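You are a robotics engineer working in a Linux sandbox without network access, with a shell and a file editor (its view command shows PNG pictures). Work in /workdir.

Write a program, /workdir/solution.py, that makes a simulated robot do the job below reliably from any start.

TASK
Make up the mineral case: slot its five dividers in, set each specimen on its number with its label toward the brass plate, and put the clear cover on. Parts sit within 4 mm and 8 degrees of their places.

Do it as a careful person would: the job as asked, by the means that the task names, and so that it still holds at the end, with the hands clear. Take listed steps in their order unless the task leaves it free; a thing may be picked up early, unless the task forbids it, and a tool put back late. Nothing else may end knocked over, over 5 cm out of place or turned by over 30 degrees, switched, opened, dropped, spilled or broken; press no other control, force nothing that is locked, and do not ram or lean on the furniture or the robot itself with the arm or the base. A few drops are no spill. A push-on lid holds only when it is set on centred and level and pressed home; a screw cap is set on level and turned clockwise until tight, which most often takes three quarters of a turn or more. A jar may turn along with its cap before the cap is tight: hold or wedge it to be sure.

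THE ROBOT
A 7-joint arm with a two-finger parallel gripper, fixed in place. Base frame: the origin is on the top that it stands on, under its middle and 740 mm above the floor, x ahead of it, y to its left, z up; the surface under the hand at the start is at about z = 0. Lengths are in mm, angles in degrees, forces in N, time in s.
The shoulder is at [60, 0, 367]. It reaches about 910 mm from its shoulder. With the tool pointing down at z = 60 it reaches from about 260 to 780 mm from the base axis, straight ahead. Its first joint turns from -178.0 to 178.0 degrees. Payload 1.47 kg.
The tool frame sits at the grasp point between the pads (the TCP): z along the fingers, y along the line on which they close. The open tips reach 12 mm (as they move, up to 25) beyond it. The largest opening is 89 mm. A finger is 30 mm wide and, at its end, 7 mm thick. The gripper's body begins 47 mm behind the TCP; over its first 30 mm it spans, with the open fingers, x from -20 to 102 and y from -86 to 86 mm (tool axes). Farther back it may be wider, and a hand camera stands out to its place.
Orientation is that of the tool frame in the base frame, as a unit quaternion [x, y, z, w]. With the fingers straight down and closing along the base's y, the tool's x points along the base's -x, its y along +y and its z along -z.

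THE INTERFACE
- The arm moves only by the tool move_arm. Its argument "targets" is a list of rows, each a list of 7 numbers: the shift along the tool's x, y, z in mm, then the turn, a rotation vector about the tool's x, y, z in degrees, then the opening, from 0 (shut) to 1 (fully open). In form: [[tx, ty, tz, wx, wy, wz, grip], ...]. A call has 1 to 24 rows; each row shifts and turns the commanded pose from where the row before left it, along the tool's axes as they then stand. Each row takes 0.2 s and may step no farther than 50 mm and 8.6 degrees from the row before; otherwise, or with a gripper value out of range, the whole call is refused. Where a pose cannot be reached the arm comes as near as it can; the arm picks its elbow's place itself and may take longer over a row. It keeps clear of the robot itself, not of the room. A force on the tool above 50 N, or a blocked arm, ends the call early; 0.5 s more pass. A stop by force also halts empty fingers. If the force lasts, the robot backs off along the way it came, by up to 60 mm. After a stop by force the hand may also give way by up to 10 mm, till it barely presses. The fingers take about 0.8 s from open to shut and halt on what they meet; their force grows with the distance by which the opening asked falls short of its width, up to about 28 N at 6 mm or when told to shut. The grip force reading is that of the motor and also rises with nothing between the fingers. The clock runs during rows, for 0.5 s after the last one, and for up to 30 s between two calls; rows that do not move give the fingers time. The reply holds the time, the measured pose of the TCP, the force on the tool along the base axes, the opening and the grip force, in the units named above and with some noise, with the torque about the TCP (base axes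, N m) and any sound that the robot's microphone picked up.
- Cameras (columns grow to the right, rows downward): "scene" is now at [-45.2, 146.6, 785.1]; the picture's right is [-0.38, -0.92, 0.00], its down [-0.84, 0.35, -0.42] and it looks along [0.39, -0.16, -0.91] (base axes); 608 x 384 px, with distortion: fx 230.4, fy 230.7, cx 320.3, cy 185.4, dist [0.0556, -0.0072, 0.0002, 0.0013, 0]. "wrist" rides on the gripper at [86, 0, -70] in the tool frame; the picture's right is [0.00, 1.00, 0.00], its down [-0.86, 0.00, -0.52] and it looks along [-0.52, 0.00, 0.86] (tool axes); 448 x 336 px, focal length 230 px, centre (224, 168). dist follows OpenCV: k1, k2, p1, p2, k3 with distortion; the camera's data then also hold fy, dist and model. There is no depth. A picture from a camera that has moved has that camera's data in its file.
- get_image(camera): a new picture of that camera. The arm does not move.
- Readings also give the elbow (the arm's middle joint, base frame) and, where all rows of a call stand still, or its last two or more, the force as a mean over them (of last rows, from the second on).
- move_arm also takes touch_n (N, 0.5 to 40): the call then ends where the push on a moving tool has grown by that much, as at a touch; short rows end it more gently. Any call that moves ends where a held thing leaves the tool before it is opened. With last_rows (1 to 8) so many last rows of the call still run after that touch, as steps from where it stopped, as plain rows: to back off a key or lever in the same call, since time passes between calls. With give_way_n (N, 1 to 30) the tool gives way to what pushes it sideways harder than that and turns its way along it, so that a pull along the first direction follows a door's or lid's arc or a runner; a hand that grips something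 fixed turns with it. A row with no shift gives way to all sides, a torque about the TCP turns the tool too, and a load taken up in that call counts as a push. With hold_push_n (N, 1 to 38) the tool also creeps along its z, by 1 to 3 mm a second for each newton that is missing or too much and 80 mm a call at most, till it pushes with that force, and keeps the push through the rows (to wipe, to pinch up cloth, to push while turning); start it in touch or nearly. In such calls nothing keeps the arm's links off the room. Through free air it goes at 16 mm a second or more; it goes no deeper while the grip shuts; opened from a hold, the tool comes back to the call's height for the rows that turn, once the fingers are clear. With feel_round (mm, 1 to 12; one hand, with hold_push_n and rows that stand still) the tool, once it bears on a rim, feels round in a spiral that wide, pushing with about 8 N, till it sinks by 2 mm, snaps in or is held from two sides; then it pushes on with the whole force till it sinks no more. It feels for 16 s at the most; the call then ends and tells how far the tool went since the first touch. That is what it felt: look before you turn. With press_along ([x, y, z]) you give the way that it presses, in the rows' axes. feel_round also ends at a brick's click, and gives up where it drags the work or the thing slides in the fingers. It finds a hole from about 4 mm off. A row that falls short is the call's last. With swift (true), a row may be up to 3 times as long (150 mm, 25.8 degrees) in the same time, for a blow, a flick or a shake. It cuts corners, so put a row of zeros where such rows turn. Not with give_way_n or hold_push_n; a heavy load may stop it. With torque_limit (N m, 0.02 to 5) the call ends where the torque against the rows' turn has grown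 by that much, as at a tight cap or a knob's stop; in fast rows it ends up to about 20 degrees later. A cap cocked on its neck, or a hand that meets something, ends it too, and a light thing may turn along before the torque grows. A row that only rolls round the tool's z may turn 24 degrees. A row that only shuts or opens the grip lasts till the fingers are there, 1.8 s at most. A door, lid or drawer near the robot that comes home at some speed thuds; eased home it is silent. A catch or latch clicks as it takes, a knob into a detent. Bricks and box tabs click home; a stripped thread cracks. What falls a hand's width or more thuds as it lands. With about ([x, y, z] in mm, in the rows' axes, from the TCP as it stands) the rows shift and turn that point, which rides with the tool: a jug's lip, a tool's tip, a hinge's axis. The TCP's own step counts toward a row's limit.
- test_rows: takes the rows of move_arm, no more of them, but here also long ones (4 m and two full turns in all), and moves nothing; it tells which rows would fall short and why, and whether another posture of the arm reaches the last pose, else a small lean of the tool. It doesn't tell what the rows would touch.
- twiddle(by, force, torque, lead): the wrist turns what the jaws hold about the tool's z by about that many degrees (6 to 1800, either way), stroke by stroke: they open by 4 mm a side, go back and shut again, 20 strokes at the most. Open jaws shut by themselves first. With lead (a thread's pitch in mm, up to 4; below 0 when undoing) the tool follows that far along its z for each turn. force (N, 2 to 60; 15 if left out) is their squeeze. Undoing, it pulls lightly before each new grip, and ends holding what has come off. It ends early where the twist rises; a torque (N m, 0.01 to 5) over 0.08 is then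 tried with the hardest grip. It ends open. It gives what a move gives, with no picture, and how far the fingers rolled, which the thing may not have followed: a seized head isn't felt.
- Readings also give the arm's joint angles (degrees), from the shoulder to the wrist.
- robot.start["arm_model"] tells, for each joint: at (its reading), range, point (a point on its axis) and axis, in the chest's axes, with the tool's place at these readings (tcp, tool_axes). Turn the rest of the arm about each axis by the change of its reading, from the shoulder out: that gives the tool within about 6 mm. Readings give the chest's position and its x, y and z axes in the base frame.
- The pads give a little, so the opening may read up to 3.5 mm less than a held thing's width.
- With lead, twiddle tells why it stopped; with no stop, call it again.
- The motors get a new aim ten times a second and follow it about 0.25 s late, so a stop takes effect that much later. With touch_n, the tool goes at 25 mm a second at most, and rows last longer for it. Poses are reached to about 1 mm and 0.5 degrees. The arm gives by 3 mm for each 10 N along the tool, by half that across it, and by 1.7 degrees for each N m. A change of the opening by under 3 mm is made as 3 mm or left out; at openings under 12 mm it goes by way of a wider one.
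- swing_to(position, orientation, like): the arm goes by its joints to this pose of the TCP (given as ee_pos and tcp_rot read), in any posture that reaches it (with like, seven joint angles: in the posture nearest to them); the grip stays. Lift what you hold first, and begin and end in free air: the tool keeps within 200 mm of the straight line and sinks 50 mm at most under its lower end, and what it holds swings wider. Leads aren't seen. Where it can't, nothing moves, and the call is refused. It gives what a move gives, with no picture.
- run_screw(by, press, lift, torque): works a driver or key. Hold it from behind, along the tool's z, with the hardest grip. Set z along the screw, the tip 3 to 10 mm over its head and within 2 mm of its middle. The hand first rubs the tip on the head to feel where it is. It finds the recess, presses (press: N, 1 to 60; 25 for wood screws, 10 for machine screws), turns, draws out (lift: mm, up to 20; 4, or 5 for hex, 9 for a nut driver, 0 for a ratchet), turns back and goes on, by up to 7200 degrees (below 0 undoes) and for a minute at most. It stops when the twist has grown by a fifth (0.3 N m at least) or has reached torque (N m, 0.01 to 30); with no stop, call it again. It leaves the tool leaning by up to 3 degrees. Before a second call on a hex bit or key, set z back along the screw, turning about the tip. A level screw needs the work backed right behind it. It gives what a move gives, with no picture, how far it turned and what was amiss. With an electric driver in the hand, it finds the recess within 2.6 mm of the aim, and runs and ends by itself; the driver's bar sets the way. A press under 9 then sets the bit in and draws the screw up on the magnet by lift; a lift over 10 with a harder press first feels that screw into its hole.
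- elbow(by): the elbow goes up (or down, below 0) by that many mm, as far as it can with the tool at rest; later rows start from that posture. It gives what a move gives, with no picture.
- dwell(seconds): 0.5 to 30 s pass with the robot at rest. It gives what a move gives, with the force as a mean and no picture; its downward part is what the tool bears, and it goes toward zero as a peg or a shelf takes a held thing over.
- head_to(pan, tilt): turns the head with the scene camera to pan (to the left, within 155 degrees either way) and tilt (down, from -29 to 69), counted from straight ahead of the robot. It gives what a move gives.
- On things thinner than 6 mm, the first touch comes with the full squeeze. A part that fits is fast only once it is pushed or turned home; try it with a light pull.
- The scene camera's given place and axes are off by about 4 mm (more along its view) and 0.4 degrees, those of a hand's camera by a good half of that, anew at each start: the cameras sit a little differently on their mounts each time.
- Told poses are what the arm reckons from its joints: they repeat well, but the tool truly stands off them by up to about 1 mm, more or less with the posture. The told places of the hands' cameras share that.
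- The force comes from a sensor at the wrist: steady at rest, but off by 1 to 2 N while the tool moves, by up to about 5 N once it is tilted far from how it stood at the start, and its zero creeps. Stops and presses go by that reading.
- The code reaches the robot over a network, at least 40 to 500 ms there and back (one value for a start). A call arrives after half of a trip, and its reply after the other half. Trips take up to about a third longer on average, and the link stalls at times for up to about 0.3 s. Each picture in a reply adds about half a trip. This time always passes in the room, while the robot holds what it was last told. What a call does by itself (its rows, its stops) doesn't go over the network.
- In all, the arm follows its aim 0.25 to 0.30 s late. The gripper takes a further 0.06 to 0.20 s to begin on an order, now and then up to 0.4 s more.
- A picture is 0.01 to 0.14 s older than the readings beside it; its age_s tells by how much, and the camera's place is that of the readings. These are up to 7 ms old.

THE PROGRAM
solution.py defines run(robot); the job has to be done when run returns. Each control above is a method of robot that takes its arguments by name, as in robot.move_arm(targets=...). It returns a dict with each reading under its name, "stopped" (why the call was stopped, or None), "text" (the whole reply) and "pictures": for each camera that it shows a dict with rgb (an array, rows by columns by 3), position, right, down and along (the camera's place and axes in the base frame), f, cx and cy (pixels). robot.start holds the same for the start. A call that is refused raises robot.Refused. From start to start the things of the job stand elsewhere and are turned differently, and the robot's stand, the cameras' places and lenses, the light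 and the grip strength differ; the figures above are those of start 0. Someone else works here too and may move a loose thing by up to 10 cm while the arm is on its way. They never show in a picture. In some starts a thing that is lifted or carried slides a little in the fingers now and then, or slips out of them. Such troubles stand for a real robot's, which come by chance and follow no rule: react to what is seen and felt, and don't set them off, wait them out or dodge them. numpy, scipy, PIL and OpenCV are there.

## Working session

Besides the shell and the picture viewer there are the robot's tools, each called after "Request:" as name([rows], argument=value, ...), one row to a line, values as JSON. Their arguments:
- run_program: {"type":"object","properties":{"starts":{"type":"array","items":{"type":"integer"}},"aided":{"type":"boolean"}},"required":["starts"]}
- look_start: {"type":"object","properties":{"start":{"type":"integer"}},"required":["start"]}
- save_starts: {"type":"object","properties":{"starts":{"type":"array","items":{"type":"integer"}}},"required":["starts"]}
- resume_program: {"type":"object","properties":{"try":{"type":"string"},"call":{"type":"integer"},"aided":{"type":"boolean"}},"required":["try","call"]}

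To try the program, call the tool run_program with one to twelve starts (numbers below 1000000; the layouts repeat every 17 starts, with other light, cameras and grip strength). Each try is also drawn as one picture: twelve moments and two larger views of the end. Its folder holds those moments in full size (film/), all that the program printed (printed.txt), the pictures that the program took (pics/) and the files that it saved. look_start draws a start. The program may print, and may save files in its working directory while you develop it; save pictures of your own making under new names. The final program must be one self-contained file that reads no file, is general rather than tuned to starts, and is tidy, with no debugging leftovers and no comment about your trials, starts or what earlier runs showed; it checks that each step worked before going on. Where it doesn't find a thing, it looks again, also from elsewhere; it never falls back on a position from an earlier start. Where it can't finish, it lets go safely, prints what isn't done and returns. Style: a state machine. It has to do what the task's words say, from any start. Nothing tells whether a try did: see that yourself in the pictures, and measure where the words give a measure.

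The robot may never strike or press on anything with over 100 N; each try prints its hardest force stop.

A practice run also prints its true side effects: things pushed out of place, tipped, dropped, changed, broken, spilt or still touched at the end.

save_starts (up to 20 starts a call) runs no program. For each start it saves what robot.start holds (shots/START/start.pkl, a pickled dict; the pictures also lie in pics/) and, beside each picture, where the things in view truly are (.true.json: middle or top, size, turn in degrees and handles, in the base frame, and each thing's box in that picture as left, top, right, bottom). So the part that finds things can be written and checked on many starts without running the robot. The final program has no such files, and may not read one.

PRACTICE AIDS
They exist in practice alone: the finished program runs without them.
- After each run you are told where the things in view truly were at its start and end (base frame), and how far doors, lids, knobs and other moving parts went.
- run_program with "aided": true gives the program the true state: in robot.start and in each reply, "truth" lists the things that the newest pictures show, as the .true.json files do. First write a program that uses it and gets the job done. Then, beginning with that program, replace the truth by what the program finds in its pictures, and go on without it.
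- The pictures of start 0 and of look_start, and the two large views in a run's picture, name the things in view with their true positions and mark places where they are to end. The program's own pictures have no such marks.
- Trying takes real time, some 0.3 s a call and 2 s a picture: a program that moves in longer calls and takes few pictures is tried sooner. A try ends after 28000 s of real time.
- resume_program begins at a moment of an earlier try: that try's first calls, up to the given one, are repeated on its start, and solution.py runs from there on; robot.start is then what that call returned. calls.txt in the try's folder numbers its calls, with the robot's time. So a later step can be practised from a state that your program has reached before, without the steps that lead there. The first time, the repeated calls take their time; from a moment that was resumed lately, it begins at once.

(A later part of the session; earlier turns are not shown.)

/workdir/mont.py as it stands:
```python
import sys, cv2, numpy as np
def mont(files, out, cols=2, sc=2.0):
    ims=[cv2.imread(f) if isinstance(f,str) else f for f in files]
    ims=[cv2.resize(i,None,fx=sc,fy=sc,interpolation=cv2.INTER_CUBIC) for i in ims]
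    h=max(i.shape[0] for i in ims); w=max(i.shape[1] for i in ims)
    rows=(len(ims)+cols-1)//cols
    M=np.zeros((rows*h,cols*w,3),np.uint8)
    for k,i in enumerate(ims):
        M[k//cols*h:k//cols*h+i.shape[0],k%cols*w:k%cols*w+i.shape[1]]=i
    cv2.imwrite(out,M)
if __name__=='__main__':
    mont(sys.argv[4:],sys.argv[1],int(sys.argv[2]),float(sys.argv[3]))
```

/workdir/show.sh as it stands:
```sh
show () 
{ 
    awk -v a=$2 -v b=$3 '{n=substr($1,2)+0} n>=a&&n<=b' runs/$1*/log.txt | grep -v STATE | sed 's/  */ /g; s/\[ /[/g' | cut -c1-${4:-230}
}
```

```bash
cd /workdir && cat src/m_arm.py src/n_scene.py
```

```text
# ---------------------------------------------------------------- moving the arm


class Setback(Exception):
    """A step did not work out; the state machine looks again and retries."""


class Arm:
    """The robot's arm with its latest readings."""

    def __init__(self, robot):
        self.robot = robot
        self.mount = np.eye(4)
        self.grip = 1.0
        self.read(robot.start)

    def read(self, reply, expected=None):
        """Takes in a reply. aim is the pose that the arm is thought to be holding, about which it sticks and slips."""
        self.T = pose(Rotation.from_quat(reply['tcp_rot']).as_matrix(), reply['ee_pos'])
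        self.q = np.array(reply['joint angles'], float)
        self.gap = float(reply['finger_gap'])
        self.force = np.array(reply['wrist_force'], float)
        self.stopped = reply['stopped']
        self.aim = self.T if expected is None or self.stopped else between(self.T, expected, 0.5)

    def picture(self):
        return Picture(self.robot.get_image(camera='wrist')['pictures']['wrist'], self.mount, self.gap)

    def head_picture(self, pan):
        self.read(self.robot.head_to(pan=pan, tilt=60), self.aim)
        return Picture(self.robot.get_image(camera='scene')['pictures']['scene'])

    def swing(self, q, halvings=2):
        """Goes straight in the joints to a posture, in shorter legs if need be; False if the robot refuses."""
        T, halfway = tool_pose(q), (self.q + q) / 2
        if bulges(self.q, q):
            return self.swing(halfway, halvings) and self.swing(q, halvings)
        try:
            self.read(self.robot.swing_to(position=T[:3, 3].tolist(), like=q.tolist(),
                                          orientation=Rotation.from_matrix(T[:3, :3]).as_quat().tolist()))
        except self.robot.Refused:
            log('refused', self.q, q, halvings)
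            return halvings > 0 and self.swing(halfway, halvings - 1) and self.swing(q, halvings - 1)
        if self.stopped:
            raise Setback(self.stopped)
        return True

    def travel(self, room, goal, load=None):
        """Goes to a posture by a free way; False if there is none."""
        for variant in range(2):
            way = room.route(self.q, goal, self.gap, load, variant)
            if way is None:
                log('no route', self.q, goal)
                return False
            if all(self.swing(q) for q in way):
                return True
        return False

    def rows(self, T, step, turn):
        """Rows that lead straight to T."""
        move = inv(self.aim) @ T
        spin = turn_of(move)
        count = int(np.ceil(max(np.linalg.norm(move[:3, 3]) / step, np.linalg.norm(spin) / turn, 1e-3)))
        back = Rotation.from_rotvec(-np.outer(np.arange(count) / count, spin), degrees=True)
        return [[*shift, *(spin / count).tolist(), self.grip] for shift in back.apply(move[:3, 3] / count).tolist()]

    def go(self, T, step, turn, **options):
        rows, start = self.rows(T, step, turn), self.aim
        for first in range(0, len(rows), 24):
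            reply = self.robot.move_arm(targets=rows[first:first + 24], **options)
            self.read(reply, between(start, T, min(1, (first + 24) / len(rows))))
            if self.stopped:
                break

    def feel(self, T, force, step=4.0):
        """Goes straight towards T until the push grows by force; returns whether it met something."""
        self.go(T, step, 2.0, touch_n=force)
        return bool(self.stopped)

    def line(self, T, step=20.0):
        """Goes straight to T."""
        self.go(T, step, 5.0)
        if self.stopped:
            raise Setback(self.stopped)

    def open_to(self, gap):
        self.grip = float(np.clip(gap / FULL_OPENING, 0, 1))
        self.read(self.robot.move_arm(targets=[[0, 0, 0, 0, 0, 0, self.grip]]), self.aim)


# ---------------------------------------------------------------- knowing where things are

WANTED = {'long': 1, 'specimen': 10, 'cover': 1, 'short': 4}
LEAST_SCORE = {'long': 0.55, 'specimen': 0.35, 'cover': 0.55, 'short': 0.47}
LEAST_QUALITY = {'long': 0.42, 'specimen': 0.4, 'cover': 0.38, 'short': 0.42, 'case': 0.35}
TURN_DOUBT = {'long': 0.4, 'specimen': 2.0, 'cover': 0.4, 'short': 0.8, 'case': 0.4}    # degrees to a millimetre


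class Scene:
    """What is known of the room, the case and the parts, and the ways of looking for them."""

    def __init__(self, arm):
        self.arm = arm
        start = arm.robot.start['pictures']
        self.first_pictures = [Picture(start['scene']), Picture(start['wrist'], gap=arm.gap)]
        self.room = Room(find_bench(self.first_pictures)[1])
        self.expect_anything(True)
        self.scale, self.shapes = 1.0, make_shapes(1.0)
        self.case, self.case_origin, self.digits = None, None, []
        self.room_pictures, self.case_pictures = [], []
        self.parts, self.lost = [], []
        self.overviews, self.proposals, self.rejected, self.tried = [], [], [], []
        self.load = None

    def expect_anything(self, unknown):
        """While parts are unaccounted for, the hand keeps above the height of the tallest."""
        self.room.things.pop('unknown', None)
        if unknown:
            self.room.things['unknown'] = [Box(self.room.bench, (-700, -500, -50), (700, 500, KNOB_TOP - 8))]

    def place(self, part, T):
        part.T = T
        self.room.things[part] = part.boxes()

    def forget(self, part):
        self.room.things.pop(part, None)
        if part in self.parts:
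            self.parts.remove(part)
            self.lost.append(part)

    def seated(self, *kinds):
        return [part for part in self.parts if part.seated and part.kind in (kinds or WANTED)]

    def missing(self):
        return [kind for kind, count in WANTED.items() if sum(part.kind == kind for part in self.parts) < count]

    def seat(self, part):
        return self.case @ seat_in_case(part.kind, part.number, self.scale)

    def place_case(self, T):
        for part in self.parts:
            if part.seated:
                self.place(part, T @ inv(self.case) @ part.T)
        self.case = T
        self.room.things['case'] = [Box(T, *self.scale * np.array(bulk)) for bulk in [slab(PLINTH, 0, FLOOR)] + wall_slabs()]

    def hiders(self, *subjects):
        boxes = [PLATE, COLUMN, self.room.leaflet]
        for name, more in self.room.things.items():
            if name not in (*subjects, 'unknown') and getattr(name, 'kind', None) != 'cover':
                boxes += more
        return boxes

    def fit(self, part, pictures, doubt, guess=None):
        """Fits a part that stands level, within about doubt millimetres of where it is thought to be."""
        spread = (doubt, doubt, 0.25, 0, 0, doubt * TURN_DOUBT[part.kind])
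        guess = part.T if guess is None else guess
        near = [box for box in self.hiders(part) if box.distance(guess[:3, 3]) < 200]
        fit = Fit(self.shapes[part.kind], guess, pictures, spread, hiders=near)
        fit.T = upright(*fit.T[:2, 3], guess[2, 3], yaw_of(fit.T))
        fit.good = fit.quality > LEAST_QUALITY[part.kind] and fit.count >= 14
        return fit

    def follow_case(self, picture, held=None, at=None):
        """Corrects the case's pose by a picture; returns False if the picture shows that it is not there.

        held is a part in the hand, and at its pose.
        """
        dividers = self.seated(*HALF_LENGTH)
        veiled = any(part.kind == 'cover' and (part.seated or part is held) for part in self.parts)
        shape = case_shape(self.scale, self.digits, dividers, veiled)
        hiders = self.hiders('case', *dividers) + (held.boxes(at) if held and not veiled else [])
        near, far = (Fit(shape, self.case, [picture], (doubt, doubt, 0.15, 0, 0, 0.3 * doubt), hiders=hiders)
                     for doubt in (0.6, 4.0))
        log('  case', near.quality, near.count, near.move, 'far', far.quality, far.move, 'err', err_case(near.T))
        fit = far if far.quality > near.quality + 0.05 else near
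        if fit.count < 25:
            return True
        if fit.quality > 0.4:
            self.place_case(upright(*fit.T[:2, 3], self.case[2, 3], yaw_of(fit.T)))
        return fit.quality > 0.4

    def find_case(self):
        """Looks for the case around where it was."""
        for distance in (300, 400, 480):
            picture = self.look(apply(self.case, (0, 0, FLOOR)), distance)
            rough = picture and self.spot_case([picture])
            if rough is not None:
                self.place_case(rough)
                picture = self.look(apply(self.case, (0, 0, FLOOR)), 220)
                if picture is not None and self.follow_case(picture):
                    self.case_origin = self.case
                    return
        raise Setback('the case is gone')

    def in_seat(self, part, picture):
        """Whether a picture shows a part in its seat; None if it doesn't show enough of the seat."""
        shape = self.shapes['label' if part.kind == 'specimen' else part.kind]
        fit = Fit(shape, self.seat(part), [picture], (1.0, 1.0, 0.3, 0, 0, TURN_DOUBT[part.kind]), hiders=self.hiders(part))
        named = clear_best(likeness(picture, fit.T, self.scale)) if part.kind == 'specimen' else None
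        log('  seat', part, fit.quality, fit.count, fit.move, named, 'err', err(part, self.seat(part), True))
        if fit.count < 10:
            return None
        return fit.quality > 0.3 and np.abs(fit.move[:2]).max() < 3.3 and named in (None, part.number)

    def look(self, target, distance, leans=(25, 10, 40, -10), yaws=range(0, 360, 20)):
        """A picture of a point from about this distance; None if the hand can't get there."""
        for farther, tries in ((1, leans), (1.25, (25, 5, 45, -15, -35, 65))):
            views = viewpoints(self.room, np.asarray(target), distance * farther, self.arm.gap, tries, yaws, self.arm.q)
            for _, q in views[:2] + views[2:14:3]:
                if self.arm.travel(self.room, q, self.load):
                    return self.arm.picture()
        return None

    def overview(self, target, distance):
        picture = self.look(target, distance)
        if picture is not None:
            self.overviews.append(picture)
        return picture

    def measure_room(self):
        """Finds the bench with its walls and the leaflet, from the middle outward."""
        room, self.overviews = self.room, []
        self.overview(apply(room.bench, (0, -20, 0)), 470)
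        room.bench = find_bench(self.first_pictures + self.overviews)[1]
        fit_room(room, self.overviews or self.first_pictures)
        room.slack = 25.0
        for side in (-330, 330):
            self.overview(apply(room.bench, (side, -10, 0)), 470)
        if not self.overviews or fit_room(room, self.overviews) < 0.17:
            self.first_pictures += self.overviews + [self.arm.head_picture(pan) for pan in (-60, 0, 60)]
            room.bench, room.slack = find_bench(self.first_pictures)[1], 45.0
            raise Setback('the mat is not where it seemed to be')
        room.slack, self.room_pictures = 0.0, self.overviews[:]
        self.expect_anything(True)

    def spot_case(self, pictures):
        """The case's rough pose in any of these pictures, or None."""
        fits = []
        for picture in pictures:
            for _, T in candidates('case', self.room, picture)[:2]:
                for other_way in (0, 180):
                    for shift in (-6, 6):
                        guess = T @ upright(0, shift, 0, other_way)
                        if self.case is None or abs(wrap(yaw_of(guess) - yaw_of(self.case))) < 90:
                            fit = Fit(self.shapes['case'], guess, [picture], (4, 4, 0, 0, 0, 1.5), hiders=(PLATE, COLUMN))
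                            digits = len(digit_spots(picture, fit.T)) if fit.quality > 0.3 else 0
                            fits.append((fit.quality * min(1, fit.count / 60) + digits / 40, fit.T))
        score, T = max(fits, key=lambda fit: fit[0], default=(0, None))
        return T if score > LEAST_QUALITY['case'] else None

    def measure_case(self):
        """Looks at the empty case from all sides, which also tells how the camera sits on the hand."""
        rough = self.spot_case(self.overviews)
        while rough is None and (target := self.least_seen(330)) is not None:
            rough = self.spot_case(filter(None, [self.overview(target, 330)]))
        self.case_pictures, self.tried = [], []
        if rough is None:
            raise Setback('the case is not to be seen')
        middle, heading = apply(rough, (0, 0, FLOOR)), yaw_of(rough)
        for turn, distance, leans in ((90, 200, (0, 12, -15)), (0, 240, (28, 15, 40)), (270, 200, (28, 12, 40)),
                                      (180, 240, (0, 15, -15))):
            picture = self.look(middle, distance, leans, heading + turn + np.array([0, -20, 20, -40, 40]))
            if picture is not None:
                self.case_pictures.append(picture)
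        if not (self.case_pictures and len(digit_spots(self.case_pictures[-1], rough)) > 2 and self.calibrate(rough)):
            self.overviews = []
            self.overview(middle, 400)
            raise Setback('the numbers in the case are not clear')

    def calibrate(self, rough, table=None):
        """Sets the camera's seat, the table's height and all that depends on them; returns whether that worked."""
        found = calibrate(self.case_pictures + self.room_pictures, rough, table)
        if found is None or found[3] > 0.2:
            return False
        self.arm.mount, self.case_origin, self.scale, _ = found
        for picture in self.room_pictures + self.case_pictures + self.overviews + sum((p.pictures for p in self.parts), []):
            picture.mount = self.arm.mount
        self.room.bench[2, 3] = self.case_origin[2, 3]
        fit_room(self.room, self.room_pictures)
        self.room.set_pegs()
        self.shapes, self.digits = make_shapes(self.scale), digit_outlines(self.case_pictures, self.case_origin, self.scale)
        self.place_case(self.case_origin)
        for part in self.parts:
            part.T[2, 3] = self.room.table
            self.place(part, self.fit(part, part.pictures, 1.0).T)
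        return True

    def is_taken(self, part):
        """Whether a part would stand inside the case or another part."""
        length, width = np.maximum(2 * np.array(part.slabs()[0][1][:2]) - 7, 1)
        points = plane_grid(raised(part.T, 3), length, width, 4)
        boxes = [boxes[0] for name, boxes in self.room.things.items() if name not in (part, 'unknown')]
        inside = np.array([box.distance(points) < 1.5 for box in boxes]).any(0)
        return inside.mean() > (0.3 if part.kind in HALF_LENGTH else 0.02) or not self.room.on_bench(part.T[:3, 3], 5)

    def propose(self, picture):
        """Notes the places where a picture seems to show parts of the kinds that are missing."""
        for kind in self.missing():
            for score, T in candidates(kind, self.room, picture)[:25]:
                part = Part(kind, T)
                if score < LEAST_SCORE[kind] or (kind != 'cover' and self.is_taken(part)):
                    continue
                guesses = [T @ upright(0, 0, 0, yaw) for yaw in range(0, 180, 4)] if kind == 'cover' else [T]
                if kind == 'specimen':
                    guesses.append(T @ upright(0, 2 * LABEL_Y, 0, 180))
                fit = max((self.fit(part, [picture], 4 if kind == 'cover' else 2.5, guess) for guess in guesses),
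                          key=lambda fit: fit.quality * min(1, fit.count / 45))
                if fit.quality > LEAST_QUALITY[kind] - 0.06:
                    part.T = fit.T
                    self.proposals.append((score + fit.quality, part))

    def next_proposal(self):
        """The most likely of the noted places that is still of interest, or None."""
        missing = self.missing()
        self.proposals = [(merit, part) for merit, part in self.proposals
                          if part.kind in missing and not self.is_taken(part)
                          and not any(kind == part.kind and apart(T, part.T) < 5 for kind, T in self.rejected)]
        if not self.proposals:
            return None
        kind = min((part.kind for _, part in self.proposals), key=missing.index)
        best = max(merit for merit, part in self.proposals if part.kind == kind)
        likely = [(merit, part) for merit, part in self.proposals if part.kind == kind and merit > min(best, 1.35) - 0.2]
        _, nearest = min(likely, key=lambda proposal: apart(proposal[1].T, self.arm.T))
        _, chosen = max((proposal for proposal in likely if apart(proposal[1].T, nearest.T) < 45), key=lambda p: p[0])
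        self.proposals = [(merit, part) for merit, part in self.proposals if part is not chosen]
        return chosen

    def close_view(self, part, attempt):
        heading, sideways = yaw_of(part.T), np.array([0, 15, -15, 30, -30, 180, 195, 165, 210, 150])
        if part.kind == 'specimen':
            leans = ((25, 12, 38), (12, 0, 38), (38, 0, -15))[attempt % 3]
            label = apply(part.T, (0, -6, BASE_HEIGHT))
            yaws = range(0, 360, 20) if attempt == 0 else heading + 90 + np.arange(-80, 81, 20)
            return self.look(label, 185, leans, yaws)
        distance = {'short': 190, 'long': 215, 'cover': 235}[part.kind]
        leans = ((25, 12, 38), (8, 38, -8))[attempt % 2]
        top = apply(part.T, (0, 0, part.slabs()[0][1][2]))
        picture = self.look(top, distance, leans, heading + 90 + sideways + 40 * (attempt % 2))
        return picture or self.look(top, distance + 50, leans)

    def inspect(self, part):
        """Looks closely at a part, to be sure of it and of its pose; returns whether it is there."""
        part.pictures, doubts, scores = [], 0, 0
        for attempt in range(4):
            picture = self.close_view(part, attempt)
            fit = picture and self.fit(part, [picture], 3.0)
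            if not (fit and fit.good) or (part.kind in HALF_LENGTH and not ends_sharply([picture], part.kind, fit.T, self.scale)):
                doubts += 1
                if doubts > 1 + len(part.pictures) or (fit and fit.count > 20 and fit.quality < 0.25):
                    return False
                continue
            part.pictures.append(picture)
            part.T = fit.T if len(part.pictures) == 1 else self.fit(part, part.pictures, 1.0, fit.T).T
            if part.kind == 'specimen':
                seen = likeness(picture, fit.T, self.scale)
                part.number, scores = clear_best(seen), scores + seen
                if part.number is not None:
                    return True
            elif part.kind != 'cover' or len(part.pictures) > 1:
                return True
        unclaimed = set(range(len(MINERALS))) - {other.number for other in self.parts if other.kind == 'specimen'}
        if part.kind == 'specimen' and len(part.pictures) > 2 and len(unclaimed) == 1:
            part.number = unclaimed.pop()
            return scores[part.number] >= scores.max() - 0.2
        return False

    def admit(self, part):
        """Takes an inspected part into the list, in place of an older record of the same one."""
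        for other in self.parts[:]:
            if other.kind == part.kind != 'short' and other.number == part.number:
                self.forget(other)
        for other in self.lost[:]:
            if other.kind == part.kind and (part.kind == 'short' or other.number == part.number):
                part.failures, part.shunned = other.failures, other.shunned
                self.lost.remove(other)
        self.parts.append(part)
        self.place(part, part.T)

    def least_seen(self, distance):
        """The middle of the largest stretch of bench that no overview has shown well; None if none is left."""
        grid = plane_grid(raised(self.room.bench, BASE_HEIGHT), 1200, 860, 20)
        unseen = self.room.on_bench(grid, 22) & (np.linalg.norm(grid - SHOULDER, axis=-1) < 1000)
        unseen &= PLATE.distance(grid + 70 * UP) > 0
        for picture in self.overviews:
            ray = picture.eye - grid
            near = (np.linalg.norm(ray, axis=-1) < 1.25 * distance) & (unit(ray)[..., 2] > 0.72)
            unseen &= ~ndimage.binary_erosion(picture.covers(grid, self.room) & near, np.ones((3, 3)), border_value=1)
        for target in self.tried:
            unseen &= np.linalg.norm(grid - target, axis=-1) > 70
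        if unseen.sum() < 3:
            return None
        density = ndimage.gaussian_filter(unseen.astype(float), distance / 90, mode='constant') * unseen
        self.tried.append(grid[np.unravel_index(np.argmax(density), density.shape)])
        return self.tried[-1]

    def find_parts(self, hints=()):
        """Looks over the bench, again and from nearer, until every part is found; returns whether all are.

        hints are the places to begin with, the likeliest last.
        """
        if hints:
            self.overviews, self.proposals, self.rejected = [], [], []
        fresh, hints, self.tried = self.overviews[:], list(hints), []
        for distance in (470, 330, 250):
            while True:
                for picture in fresh:
                    self.propose(picture)
                while (part := self.next_proposal()) is not None:
                    guess = part.T
                    if self.inspect(part):
                        self.admit(part)
                    else:
                        self.rejected.append((part.kind, guess))
                        log('rejected', part.kind, guess[:3, 3])
                if not self.missing():
                    return True
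                target, farthest = (hints.pop(), 330) if hints else (self.least_seen(distance), distance)
                if target is None:
                    break
                log('overview', farthest, target, self.missing())
                fresh = list(filter(None, [self.overview(target, farthest)]))
            fresh, self.tried, self.rejected = [], [], []
        return False
```

```bash
cd /workdir && cat src/p_job.py; cat devwrap.py; cat build.py
```

```text
# ---------------------------------------------------------------- the job

ORDER = ('short', 'long', 'specimen', 'cover')
RIM = {'short': 13.0, 'long': 18.0, 'specimen': 18.0, 'cover': 13.0}     # heights over a seat at which a part may catch
HOME = {'short': 7.5, 'long': 5.0, 'specimen': 10.5, 'cover': 4.5}       # ... and below which it is in
NUDGES = ((0, 0), (1.2, 0), (-1.2, 0), (0, 1.1), (0, -1.1), (2.4, 0), (-2.4, 0), (0, 0),
          (1.4, 1.3), (-1.4, -1.3), (1.4, -1.3), (-1.4, 1.3), (3.6, 0), (-3.6, 0), (0, 2.3), (0, -2.3))
# How far a held part may be from where it was gripped, along and about the pads' width, the closing line and the upright.
SWAY = {'short': (0.3, 0.4, 0.3, 0.4, 0.4, 0.4), 'long': (0.3, 0.4, 0.3, 0.4, 0.3, 0.3),
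        'specimen': (0.3, 0.7, 0.3, 0.7, 0.6, 1.2), 'cover': (0.5, 0.5, 0.6, 0.5, 1.5, 1.5)}
SLIDE = {'short': (0.8, 0.4, 3, 0.5, 3, 0.5), 'long': (0.8, 0.4, 3, 0.5, 3, 0.5),
         'specimen': (0.8, 0.7, 2.5, 1.5, 3, 2), 'cover': (1, 0.7, 3, 1, 4, 4)}
SETTLE = {'short': (0.5, 1, 0.2, 0.2, 0.2, 2), 'long': (0.5, 1, 0.2, 0.2, 0.2, 1),
          'specimen': (1.5, 1.5, 0.5, 5, 1.5, 8), 'cover': (1.5, 1.5, 0.3, 0.3, 0.3, 1.5)}
MOST_SETBACKS, MOST_SEARCHES = 30, 2


class Job:
    """The state machine: each state is a method that returns the next one."""

    def __init__(self, robot):
        self.arm = Arm(robot)
        self.scene = Scene(self.arm)
        self.room = self.scene.room
        self.part = self.plan = self.way = self.hover = None
        self.hold = self.gripped = self.held_gap = None     # the tool's pose in a held part's frame, now and at first
        self.hints, self.reviewed = [], set()
        self.setbacks = self.vain_searches = 0

    def run(self, state=None):
        state = state or self.survey_room
        while state is not None:
            log('STATE', state.__name__, self.part or '')
            try:
                state = state()
            except (Setback, self.arm.robot.Refused) as setback:
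                log('SETBACK', setback, self.arm.T[:3, 3])
                self.setbacks += 1
                state = self.recover if self.setbacks < MOST_SETBACKS else self.give_up if state != self.give_up else self.report

    def survey_room(self):
        self.scene.measure_room()
        return self.survey_case

    def survey_case(self):
        self.scene.measure_case()
        log('cal', self.arm.mount[:3, 3], self.scene.case[:3, 3], yaw_of(self.scene.case), '%.4f' % self.scene.scale)
        return self.search

    def search(self):
        """Looks for the parts that are not accounted for."""
        scene = self.scene
        scene.expect_anything(True)
        self.arm.open_to(FULL_OPENING)
        self.vain_searches += not scene.find_parts(self.hints)
        scene.expect_anything(False)
        log('  found again', not scene.missing(), scene.parts[-1], scene.parts[-1].T[:3, 3], err(scene.parts[-1]))
        return self.choose if self.hints else self.feel_table

    def feel_table(self):
        """Touches a free spot of the table, whose height the pictures give less well."""
        arm, room = self.arm, self.room
        arm.open_to(18)
        for spot in free_spots(room, Part('specimen', None), self.scene.case)[:4]:
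            options = []
            for yaw in range(0, 360, 45):
                T = pose(tool_down(yaw), spot + tip_reach(arm.gap) * UP)
                if all_clear(room, [raised(T, 60), raised(T, 12)], arm.gap, 8):
                    best = room.posture([raised(T, 60), T], arm.q)
                    options += [(*best, T)] if best else []
            _, q, T = min(options, key=lambda option: option[0], default=(0, None, None))
            if q is not None and arm.travel(room, q):
                touched = not arm.feel(raised(T, 6), 4) and arm.feel(raised(T, -6), 2.5, 1.0)
                felt = arm.T[2, 3] - tip_reach(arm.gap)
                log('felt', felt, 'seen', room.table, arm.force, arm.gap)
                arm.line(raised(T, 60))
                if touched and abs(felt - room.table) < 4 and self.scene.calibrate(self.scene.case, felt):
                    log('cal', self.arm.mount[:3, 3], self.scene.case[:3, 3], yaw_of(self.scene.case), '%.4f' % self.scene.scale)
                    log_parts(self.scene)
                    break
        return self.choose

    def choose(self):
        """Picks the next part in the leaflet's order, and a plan for it."""
        scene, self.part = self.scene, None
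        log_state(self)
        kind = next((kind for kind in ORDER if len(scene.seated(kind)) < WANTED[kind]), None)
        if kind not in HALF_LENGTH and kind not in self.reviewed:
            self.reviewed.add(kind)
            return self.review
        if kind is None:
            return self.finish
        if head_room(self.room, scene.case) < 5 and self.can_shift_case():
            return self.shift_case
        waiting = [part for part in scene.parts if part.kind == kind and not part.seated]
        if not waiting:
            self.hints = [scene.case[:3, 3]]
            return self.search if self.vain_searches < MOST_SEARCHES else self.give_up

        def elbow_room(number):
            return PLATE.distance((scene.case @ seat_in_case(kind, number, 1.0))[:3, 3])

        for part in waiting if kind == 'short' else ():
            part.number = min(set(range(WANTED[kind])) - {other.number for other in scene.seated(kind)}, key=elbow_room)
        for part in sorted(waiting, key=lambda part: (elbow_room(part.number), apart(part.T, scene.seat(part)))):
            plan = make_plan(self.room, part, scene.seat(part), self.arm.q)
            if plan is not None:
                self.part, self.plan = part, plan
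                if plan.final:
                    plan.goal = inv(scene.case) @ plan.goal
                log('plan', part, self.plan.grip.name, self.plan.cost, self.plan.final)
                return self.approach
        log('NO PLAN', [(str(part), part.T[:2, 3]) for part in waiting])
        if any(part.shunned for part in waiting):
            for part in waiting:
                part.shunned = []
            raise Setback('every grip has been tried')
        return self.shift_case if self.can_shift_case() else self.give_up

    def can_shift_case(self):
        scene = self.scene
        self.plan = plan_to_shift(self.room, scene.case, scene.case_origin, scene.seated(), self.arm.q)
        return self.plan is not None

    def shift_case(self):
        """Draws the case a little way out from under the robot's plate."""
        arm, scene, plan = self.arm, self.scene, self.plan
        _, at, there, above = plan.take.poses
        arm.open_to(plan.grip.opening)
        if not arm.travel(self.room, plan.take.q):
            raise Setback('there is no way to the case')
        if not scene.follow_case(arm.picture()):
            scene.find_case()
            return self.choose
        if arm.feel(at, 4):
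            raise Setback('the fingers met something')
        arm.open_to(0)
        arm.feel(there, 20, 3)
        log('NOTE shifted', plan.grip.name, arm.T[:3, 3] - at[:3, 3], arm.gap, arm.force, arm.stopped)
        scene.place_case(shifted(scene.case, (arm.T[:3, 3] - at[:3, 3]) * (1, 1, 0)))
        arm.open_to(plan.grip.opening)
        arm.line(raised(arm.T, above[2, 3] - arm.T[2, 3]))
        if not scene.follow_case(arm.picture()):
            scene.find_case()
        if apart(scene.case, plan.goal) > 5:
            raise Setback('the case has not come along')
        return self.choose

    def approach(self):
        """Brings the open fingers before the part, and makes sure of its place."""
        arm, scene, part = self.arm, self.scene, self.part
        arm.open_to(self.plan.grip.opening)
        if not arm.travel(self.room, self.plan.take.q):
            part.shunned.append(self.plan.grip.name)
            log('no way to the stand-off')
            return self.choose
        fit = scene.fit(part, [arm.picture()], 2.0)
        log('  standoff', fit.quality, fit.count, fit.move, 'err', err(part, fit.T, True))
        if not fit.good:
            raise Setback('it is gone')
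        self.way = [fit.T @ inv(part.T) @ T for T in self.plan.take.poses]
        scene.place(part, fit.T)
        return self.take

    def take(self):
        arm, scene, part, grip = self.arm, self.scene, self.part, self.plan.grip
        before, at, *lift = self.way
        if arm.feel(between(before, at, 0.8), 4) or arm.feel(at, 4):
            log('  touched on the way down', (inv(at) @ arm.T)[:3, 3], arm.force)
            raise Setback('the fingers met something')
        fit = scene.fit(part, [arm.picture()], 1.0)
        log('  between', fit.quality, fit.count, fit.move, 'err', err(part, fit.T, True))
        if fit.count >= 6 and fit.quality < 0.25:
            raise Setback('it is not between the fingers')
        arm.open_to(0)
        log('  closed', arm.gap, grip.width, arm.force, (inv(at) @ arm.T)[:3, 3])
        if abs(arm.gap - grip.width) > min(6, grip.width / 2):
            raise Setback('the fingers have not shut on it')
        picture = arm.picture()
        level = scene.fit(part, [picture], 1.0)
        turned = self.fit_held(part.T, picture, SETTLE)
        log('  on table', level.quality, level.count, level.move, 'turned', turned.quality, turned.move, 'err', err(part, level.T, True), 'or', err(part, turned.T, True))
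        if max(level.quality, turned.quality) > 0.4:
            part.T = turned.T if turned.quality > level.quality + 0.16 else level.T
        self.hold = self.gripped = inv(part.T) @ arm.T
        self.held_gap = arm.gap
        del self.room.things[part]
        for T in lift:
            arm.line(T, 10)
        self.check_hold(arm.picture())
        return self.carry

    def holding(self):
        return self.hold is not None and abs(self.arm.gap - self.held_gap) < min(4.0, self.held_gap / 2)

    def fit_held(self, guess, picture, spread):
        tool, part = self.arm.T, self.part
        pinch = upright(*apply(tool, (0, 0, tip_reach(self.arm.gap) - 7)), closing_yaw(tool))
        return Fit(self.scene.shapes[part.kind], guess, [picture], spread[part.kind], pinch, self.scene.hiders(part))

    def check_hold(self, picture):
        """Makes sure that the part is still in the fingers, and notes it if it has slid there."""
        if not self.holding():
            raise Setback('it has left the fingers')
        part, tool = self.part, self.arm.T
        steady, slid = (self.fit_held(tool @ inv(self.gripped), picture, spread) for spread in (SWAY, SLIDE))
        log('  hold', steady.quality, steady.count, steady.move, 'slid', slid.quality, slid.count, slid.move, 'gap', self.arm.gap, 'err', err(part, tool @ inv(self.gripped), True), 'then', err(part, steady.T, True), 'or', err(part, slid.T, True))
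        if slid.quality > max(0.4, steady.quality + (0.08 if slid.move[2] < -1.5 else 0.18)):
            self.hold = self.gripped = inv(slid.T) @ tool
            log('  SLID', slid.move, err(part, slid.T, True))
        elif steady.quality > 0.4:
            self.hold = inv(steady.T) @ tool
        self.scene.load = apply(inv(self.hold), part.underside())

    def goal(self):
        """Where the held part is to go."""
        return self.scene.case @ self.plan.goal if self.plan.final else self.plan.goal

    def carry(self):
        arm, scene, part, grip = self.arm, self.scene, self.part, self.plan.grip
        put = (reach_to_set(self.room, part, self.goal(), self.hold, grip, arm.q)
               or reach_to_set(self.room, part, self.goal(), grip.T, grip, arm.q))
        if put is None or not arm.travel(self.room, put.q, scene.load):
            log('no way to carry', put is None)
            return self.put_aside
        self.hover = put.poses[0][2, 3]
        return self.aim

    def sight(self):
        """Checks the held part and the case in one picture; returns whether the case is where it was."""
        picture = self.arm.picture()
        self.check_hold(picture)
        return not self.plan.final or self.scene.follow_case(picture, self.part, self.arm.T @ inv(self.hold))

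    def aim(self):
        if self.sight():
            return self.set_down
        self.scene.find_case()
        return self.carry

    def set_down(self):
        """Lowers the part by feel; where it catches on the way in, tries again a little to one side."""
        arm, part, plan = self.arm, self.part, self.plan
        rim = RIM[part.kind] if plan.final else 6
        for nudge in NUDGES if plan.final else NUDGES[:1]:
            T = shifted(self.goal() @ self.hold, rot(2, closing_yaw(arm.T)) @ (*nudge, 0))
            arm.line(raised(T, arm.aim[2, 3] - T[2, 3]))
            for height, force, step in ((rim + 5, 4, 4.0), (rim - 4, 3, 0.8), (plan.final * plan.grip.early or -2.5, 4, 1.5)):
                if arm.feel(raised(T, height), force, step):
                    break
            short = arm.T[2, 3] - T[2, 3]
            log('  down', nudge, (inv(self.goal()) @ arm.T @ inv(self.hold))[:3, 3], arm.force, arm.gap)
            if not self.holding():
                raise Setback('it has left the fingers')
            if short < HOME[part.kind]:
                return self.let_go
            log_picture(self, 'blocked')
            arm.line(raised(arm.T, max(rim - short, 0) + 22), 10)
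            if not self.sight():
                self.rise()
                return self.aim
        self.rise()
        log('it will not go in')
        if not plan.final:
            self.room.pegs += part.boxes(plan.goal)
        return self.put_aside

    def rise(self):
        self.arm.line(raised(self.arm.T, max(0, self.hover - self.arm.T[2, 3])))

    def put_aside(self):
        """Chooses a free place on the bench for the held part, to take it afresh from there."""
        part, plan = self.part, self.plan
        part.failures += 1
        part.shunned.append(plan.grip.name)
        spot = next(resting_poses(self.room, part, self.hold, plan.grip, self.arm.T, self.arm.q), None)
        if spot is None or part.failures > 5:
            return self.give_up
        plan.goal, plan.final = spot, False
        return self.carry

    def let_go(self):
        arm, scene, part, plan = self.arm, self.scene, self.part, self.plan
        arm.open_to(max(plan.grip.release, arm.gap + 5))
        self.hold = scene.load = None
        scene.place(part, self.goal())
        self.rise()
        picture = arm.picture()
        if plan.final:
            part.seated = True
            scene.follow_case(picture)
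            return self.review if scene.in_seat(part, picture) is False else self.choose
        fit = scene.fit(part, [picture], 2.0)
        log('  staged', fit.quality, fit.count, fit.move, 'err', err(part, fit.T, True))
        if not fit.good:
            raise Setback('it does not stand where it was put')
        scene.place(part, fit.T)
        return self.choose

    def review(self):
        """Looks at the case from several sides until every part in it has been seen in its seat."""
        scene, self.part = self.scene, None
        doubts = dict.fromkeys(scene.seated('cover') or scene.seated(), 0)
        for turn, leans in ((90, (25, 12, 38)), (270, (25, 12, 38)), (0, (25, 38)), (180, (25, 38)), (90, (0, -15))):
            picture = scene.look(apply(scene.case, (0, 0, WALL_TOP)), 220, leans, yaw_of(scene.case) + turn + np.arange(-40, 41, 20))
            if picture is not None and not scene.follow_case(picture):
                scene.find_case()
            elif picture is not None:
                seen = {part: scene.in_seat(part, picture) for part in doubts}
                doubts = {part: count + (seen[part] is False) for part, count in doubts.items() if not seen[part]}
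            if not doubts:
                break
        amiss = [part for part, count in doubts.items() if count > 1]
        for part in amiss:
            log('NOT IN SEAT', part)
            scene.forget(part)
        if amiss:
            self.hints, self.reviewed = [part.T[:3, 3] for part in amiss], set()
            raise Setback('not everything is in its seat')
        return self.choose

    def recover(self):
        """After a setback: gets the hand clear and takes up the job again at the right point."""
        arm, scene, part = self.arm, self.scene, self.part
        if self.holding():
            arm.line(raised(arm.T, max(0, self.room.table + CARRY_HEIGHT - (arm.T @ inv(self.hold))[2, 3])))
            return self.carry
        if arm.grip == 0:
            arm.open_to(loosened(arm.gap))
        if part is not None:
            below = np.r_[arm.T[:2, 3], self.room.table]
            self.hints = list(np.linspace(below, part.T[:3, 3], int(apart(part.T, arm.T) / 200 + 1.5))[::-1])
            scene.forget(part)
        self.hold = scene.load = self.part = None
        arm.line(backed(arm.T, np.clip(self.room.table + 100 - arm.T[2, 3], 0, 70)))
        if scene.case is None:
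            return self.survey_case if scene.room_pictures else self.survey_room
        return self.search if scene.missing() else self.choose

    def finish(self):
        """Takes the hand well clear of the case."""
        self.scene.look(self.scene.case[:3, 3], 380)
        log('DONE', log_end(self.scene))
        return None

    def give_up(self):
        """Sets down whatever is in the fingers, and takes the hand up."""
        arm, self.setbacks = self.arm, MOST_SETBACKS
        start = arm.T
        if self.holding():
            arm.feel(raised(start, self.room.table - 3 - (start @ inv(self.hold))[2, 3]), 3)
        arm.open_to(arm.gap + 10)
        arm.line(raised(start, max(0, self.room.table + 100 - start[2, 3])))
        return self.report

    def report(self):
        left = {kind: WANTED[kind] - len(self.scene.seated(kind)) for kind in ORDER}
        names = {'short': 'short dividers', 'long': 'long divider', 'specimen': 'specimens', 'cover': 'cover'}
        print('Not done:', ', '.join(f'{names[kind]} ({count} not in place)' for kind, count in left.items() if count)
              or 'the last check')
        return None


def run(robot):
    Job(robot).run()
import pickle as _pickle, time as _time
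_LOG=open('log.txt','w'); np.set_printoptions(precision=1,suppress=True,linewidth=220)
def log(*a): print('[%d]'%SPY.n,*[('%.2f'%x if isinstance(x,(float,np.floating)) else x) for x in a],file=_LOG,flush=True)
class _Spy:
    def __init__(s,r): s.r=r; s.start=r.start; s.Refused=r.Refused; s.rec=[('start',{},r.start)]; s.n=0; s.truth=[]; s.seen=[]; s.f=open('trace.txt','w')
    def __getattr__(s,name):
        def call(**kw):
            try: o=getattr(s.r,name)(**kw)
            except s.Refused as e:
                print('   REFUSED',name,e,file=s.f,flush=True); raise
            s.n+=1; s.rec.append((name,kw,o))
            if 'truth' in o and name=='get_image': s.truth=o['truth']; s.seen=o['truth']+s.seen[:400]
            if 'ee_pos' in o: print(s.n,name,o['t'],o['ee_pos'],'q',np.round(o['joint angles']).astype(int).tolist(),'F',o['wrist_force'],o['wrist_torque'],'gap',o['finger_gap'],o['grasp_force'],(o['stopped'] or '')[:90],[l for l in o['text'].split('\n') if 'sound' in l or 'hear' in l] or '',file=s.f,flush=True)
            else: print(s.n,name,o['text'][:200],file=s.f,flush=True)
            return o
        return call
_run=run
def run(robot):
    global SPY
    SPY=_Spy(robot)
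    try: _resume(SPY) if _RESUME else _run(SPY)
    except Exception:
        import traceback; log(traceback.format_exc()); print('CRASH')
    finally:
        for k in range(0,len(SPY.rec),150): _pickle.dump(SPY.rec[k:k+150],open('rec%04d.pkl'%k,'wb'))

def err(p,T=None,recent=False):
    T=p.T if T is None else T
    key=MINERALS[p.number][0] if p.kind=='specimen' and p.number is not None else p.kind
    c=[t for t in (SPY.truth if recent else SPY.seen) if key in t['name'] and ('cover' in t['name'])==(key=='cover')]
    if not c: return None
    t=min(c,key=lambda t:np.linalg.norm(t['centre'][:2]-T[:2,3])) if key in('short','specimen') else c[0]
    h=t['size'][2]/2
    return np.r_[apply(T,(0,0,(CRYSTALS[p.number][0]/2 if p.kind=='specimen' and p.number is not None else h)))-t['centre'],wrap(yaw_of(T)-t['yaw'],360 if p.kind=='specimen' else 180),tilt_of(T),t['tilt']]
def log_parts(S):
    for p in S.parts: log(' ',p,p.T[:3,3],round(yaw_of(p.T),1),len(p.pictures),err(p))
def log_state(J):
    S=J.scene
    _pickle.dump(dict(bench=S.room.bench,leaflet=S.room.leaflet.__dict__,case=S.case,digits=S.digits,scale=S.scale,mount=J.arm.mount,q=J.arm.q,grip=J.arm.grip,parts=[(p.kind,p.number,p.T,p.seated) for p in S.parts]),open('state%04d.pkl'%SPY.n,'wb'))

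def _resume(robot):
    import base64
    d=_pickle.loads(base64.b64decode(_RESUME))
    J=Job.__new__(Job); J.arm=arm=Arm(robot); arm.mount=d['mount']; arm.grip=d['grip']
    _fb,_P=find_bench,Picture
    globals()['find_bench']=lambda p:(1,d['bench']); globals()['Picture']=lambda *a,**k:None
    st=robot.start; robot.start=dict(st,pictures=dict(scene=None,wrist=None))
    J.__init__(robot); globals()['find_bench']=_fb; globals()['Picture']=_P
    J.arm.mount=d['mount']; J.arm.grip=d['grip']; S=J.scene; S.room.slack=0; S.room.set_pegs(); S.room.leaflet.__dict__=d['leaflet']; S.scale=d['scale']; S.shapes=make_shapes(S.scale)
    S.expect_anything(False); S.digits=d['digits']; S.case=S.case_origin=d['case']; S.place_case(d['case'])
    for k,n,T,seated in d['parts']:
        p=Part(k,T); p.number=n; p.seated=seated; S.parts.append(p); S.place(p,T)
    J.run(J.choose)

def err_case(T):
    c=[t for t in SPY.truth if t['name']=='mineral case']
    return np.r_[apply(T,(0,-6,9.5))-c[0]['centre'],wrap(yaw_of(T)-c[0]['yaw'])] if c else None
def log_picture(J,tag):
    J.arm.picture(); log('  '+tag,'err',err(J.part,J.arm.T@inv(J.hold) if J.hold is not None else None,True))

def log_end(S):
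    out=[]
    for p in S.parts:
        e=err(p,S.seat(p),True)
        if e is None: out.append(str(p)+' unseen')
        elif p.kind=='cover' or np.linalg.norm(e[:3])>2.8 or abs(e[3])>4 or e[5]>2: out.append((str(p),np.round(e,1).tolist()))
    return out
import glob,sys,base64,re
def lib(extra=()):
    return ''.join(open(f).read() for f in sorted(glob.glob('/workdir/src/[a-z]_*.py')))
if __name__=='__main__':
    src=lib(); args=sys.argv[1:]
    if args==['final']:
        src=re.sub(r'(?m)^ *log(_\w+)?\(.*\n','',src)
    else:
        res=[a for a in args if a.endswith('.pkl')]
        src+='\n_RESUME=%r\n'%(base64.b64encode(open(res[0],'rb').read()) if res else None)
        for f in args:
            if f.endswith('.py'): src+='\n\n'+open(f).read()
    compile(src,'solution','exec')
    open('/workdir/solution.py','w').write(src)
```

```bash
cd /workdir && . ./show.sh; grep -n "apatite" runs/028_start123/log.txt | cut -c1-220; echo; grep -n "fluorite" runs/028_start126/log.txt | cut -c1-220; cat v3.py; cat L.py
```

```text
25:[68]   specimen 5 (apatite) [515.6  13.9  -8. ] 10.70 4 [  2.6 -10.1   0.5 179.7   0.    0. ]
148:[184] plan specimen 5 (apatite) ((0, 5.0), 270, -10, 15.0) 4.60 True
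149:[184] STATE approach specimen 5 (apatite)
151:[187] STATE take specimen 5 (apatite)
157:[194] STATE carry specimen 5 (apatite)
158:[196] STATE aim specimen 5 (apatite)
161:[197] STATE set_down specimen 5 (apatite)
163:[201] STATE let_go specimen 5 (apatite)
165:[204]   seat specimen 5 (apatite) 0.15 12 [-0.4 -2.   0.1  0.   0.  -0.1] None err [   1.6    5.3   -6.5 -179.7    0.    24. ]
166:[204] STATE choose specimen 5 (apatite)
324:[364]   seat specimen 5 (apatite) 0.28 20 [ 1.7  0.7  0.1 -0.   0.   0.3] None err [   1.4    4.4   -6.5 -179.5    0.    24. ]
330:[366]   seat specimen 5 (apatite) 0.29 20 [ 1.5  0.7  0.1 -0.   0.   0.4] None err [   1.7    4.9   -6.5 -179.5    0.    24. ]
332:[368]   seat specimen 5 (apatite) 0.00 0 [0. 0. 0. 0. 0. 0.] None err [   1.5    4.8   -6.5 -179.6    0.    24. ]
334:[370]   seat specimen 5 (apatite) 0.26 20 [ 0.1  0.6 -0.  -0.   0.  -0.2] None err [   1.7    4.9   -6.5 -179.5    0.    24. ]
336:[372]   seat specimen 5 (apatite) 0.50 6 [-0.4 -2.5 -0.2  0.   0.  -1.2] None err [   1.5    4.9   -6.5 -179.6    0.    24. ]
361:[395] DONE [('specimen 5 (apatite)', [1.4, 4.5, -6.5, -179.6, 0.0, 24.0]), 'the cover unseen']

24:[74]   specimen 4 (fluorite) [460.5 267.8  -3.7] -49.60 4 [-0.5 -0.2  0.3 90.4  0.   0. ]
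184:[229] plan specimen 4 (fluorite) ((0, 5.0), 180, 10, 15.0) 2.84 True
185:[229] STATE approach specimen 4 (fluorite)
187:[232] STATE take specimen 4 (fluorite)
192:[239] STATE carry specimen 4 (fluorite)
193:[240] STATE aim specimen 4 (fluorite)
196:[241] STATE set_down specimen 4 (fluorite)
198:[245] STATE let_go specimen 4 (fluorite)
200:[248]   seat specimen 4 (fluorite) 0.46 18 [ 0.3  0.1 -0.1  0.  -0.  -0.6] None err [ 0.2  1.2  0.3 89.3  0.   0. ]
201:[248] STATE choose specimen 4 (fluorite)
358:[415]   seat specimen 4 (fluorite) 0.60 20 [ 1.6  0.1  0.1 -0.  -0.  -0.6] None err [ 0.7  1.6  0.3 89.3  0.   0. ]
389:[438] DONE [('specimen 4 (fluorite)', [0.8, 1.5, 0.3, 89.3, 0.0, 0.0]), 'the cover unseen']
from L import *
ims=[]; crop='-c' in sys.argv
for a in sys.argv[1:]:
    if a=='-c': continue
    if 'start' in a: R=Run(a); continue
    im=np.uint8(255*(R.pic(int(a)).rgb[:,:,::-1]/255)**.75)
    if crop: im=cv2.resize(im[120:250,159:289],None,fx=2.5,fy=2.5,interpolation=cv2.INTER_CUBIC)
    ims.append(text(im.copy(),a))
mont(ims,'view/a.png',4 if crop else 3,1)
import build, pickle, json, glob, sys, time
exec(compile(build.lib(),'lib','exec'))
from mont import mont
np.set_printoptions(precision=2,suppress=True,linewidth=200)
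def show(colour): return np.clip(np.exp(colour)-6,0,255).astype(np.uint8)[::-1,:,::-1].copy()
def truth(s):
    T={}
    for c in ('scene','wrist'):
        for t in json.load(open(f'/workdir/shots/{s}/pics/000_{c}.true.json'))['things']: T[(t['name'],tuple(t['centre']))]=t
    return list(T.values())
def runs(): return sorted(glob.glob('/workdir/runs/*/pics.pkl'))[3:] if 0 else [f for f in sorted(glob.glob('/workdir/runs/*/pics.pkl')) if int(f.split('/')[-2][:3])>=9]
def load(f): return pickle.load(open(f,'rb'))
def name(f): return f.split('start')[1].split('/')[0]
def draw(P,shape,T,fit=None,size=80,px=320,centre=None):
    c=P.project(apply(T,shape.middle.mean(0) if centre is None else centre)[None])[0]; k=px/size
    A=np.array([[k,0,px/2-k*c[0]],[0,k,px/2-k*c[1]]]); im=cv2.warpAffine(np.uint8(255*(P.rgb[:,:,::-1]/255)**.75),A,(px,px),flags=cv2.INTER_CUBIC)
    idx=fit.pieces if fit is not None and fit.count else edge_evidence(shape,T,P,T,np.zeros(6),())[0]
    ag=dict(zip(fit.pieces,fit.agree)) if fit is not None and fit.count else {}
    for i in idx:
        a,b=P.project(apply(T,[shape.middle[i]-.35*shape.half[i],shape.middle[i]+.35*shape.half[i]]))@A[:,:2].T+A[:,2]
        cv2.line(im,np.int32(a*16),np.int32(b*16),(0,255,0) if ag.get(i,1)>.4 else (0,0,255),1,cv2.LINE_AA,4)
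    return im
def text(im,s,row=0): cv2.putText(im,s,(2,12+14*row),0,.45,(0,255,255)); return im
def cal(): return pickle.load(open('/workdir/cal.pkl','rb'))
import re
class Run:
    def __init__(s,d):
        s.d=d=glob.glob('/workdir/runs/'+d+'*')[0]; s.rec=sum((load(f) for f in sorted(glob.glob(d+'/rec*.pkl'))),[]); s.log=open(d+'/log.txt').read()
        s.states={int(f[-8:-4]):load(f) for f in sorted(glob.glob(d+'/state*.pkl'))}
        s.st=s.states[min(s.states)] if s.states else None
        s.mount=s.st['mount'] if s.st else np.eye(4)
    def state(s,n): return s.states[max([k for k in s.states if k<=n] or [min(s.states)])]
    def reading(s,n):
        while 'ee_pos' not in s.rec[n][2]: n-=1
        return s.rec[n][2]
    def tool(s,n): r=s.reading(n); return pose(Rotation.from_quat(r['tcp_rot']).as_matrix(),r['ee_pos'])
    def pic(s,n): return Picture(s.rec[n][2]['pictures']['wrist'],s.mount,s.reading(n)['finger_gap'])
    def pics(s): return [n for n,r in enumerate(s.rec) if r[0]=='get_image']
    def calls(s,word): return [int(m) for m in re.findall(r'(?m)^\[(\d+)\] +'+word,s.log)]
    def truth(s,n): return s.rec[n][2].get('truth',[])
def log(*a): pass
def world(f):
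    d=load(f); S=Scene.__new__(Scene); S.room=room=Room(d['bench']); room.slack=0; room.leaflet.__dict__=d['leaflet']; S.scale=d['scale']; room.set_pegs(); S.parts=[]
    fix=lambda T:upright(*T[:3,3],yaw_of(T))
    S.case=fix(d['case']); S.place_case(S.case)
    for k,n,T,seated in d['parts']:
        p=Part(k,fix(T)); p.number=n; p.seated=seated; S.parts.append(p); S.place(p,p.T)
    return S,d['q']
```

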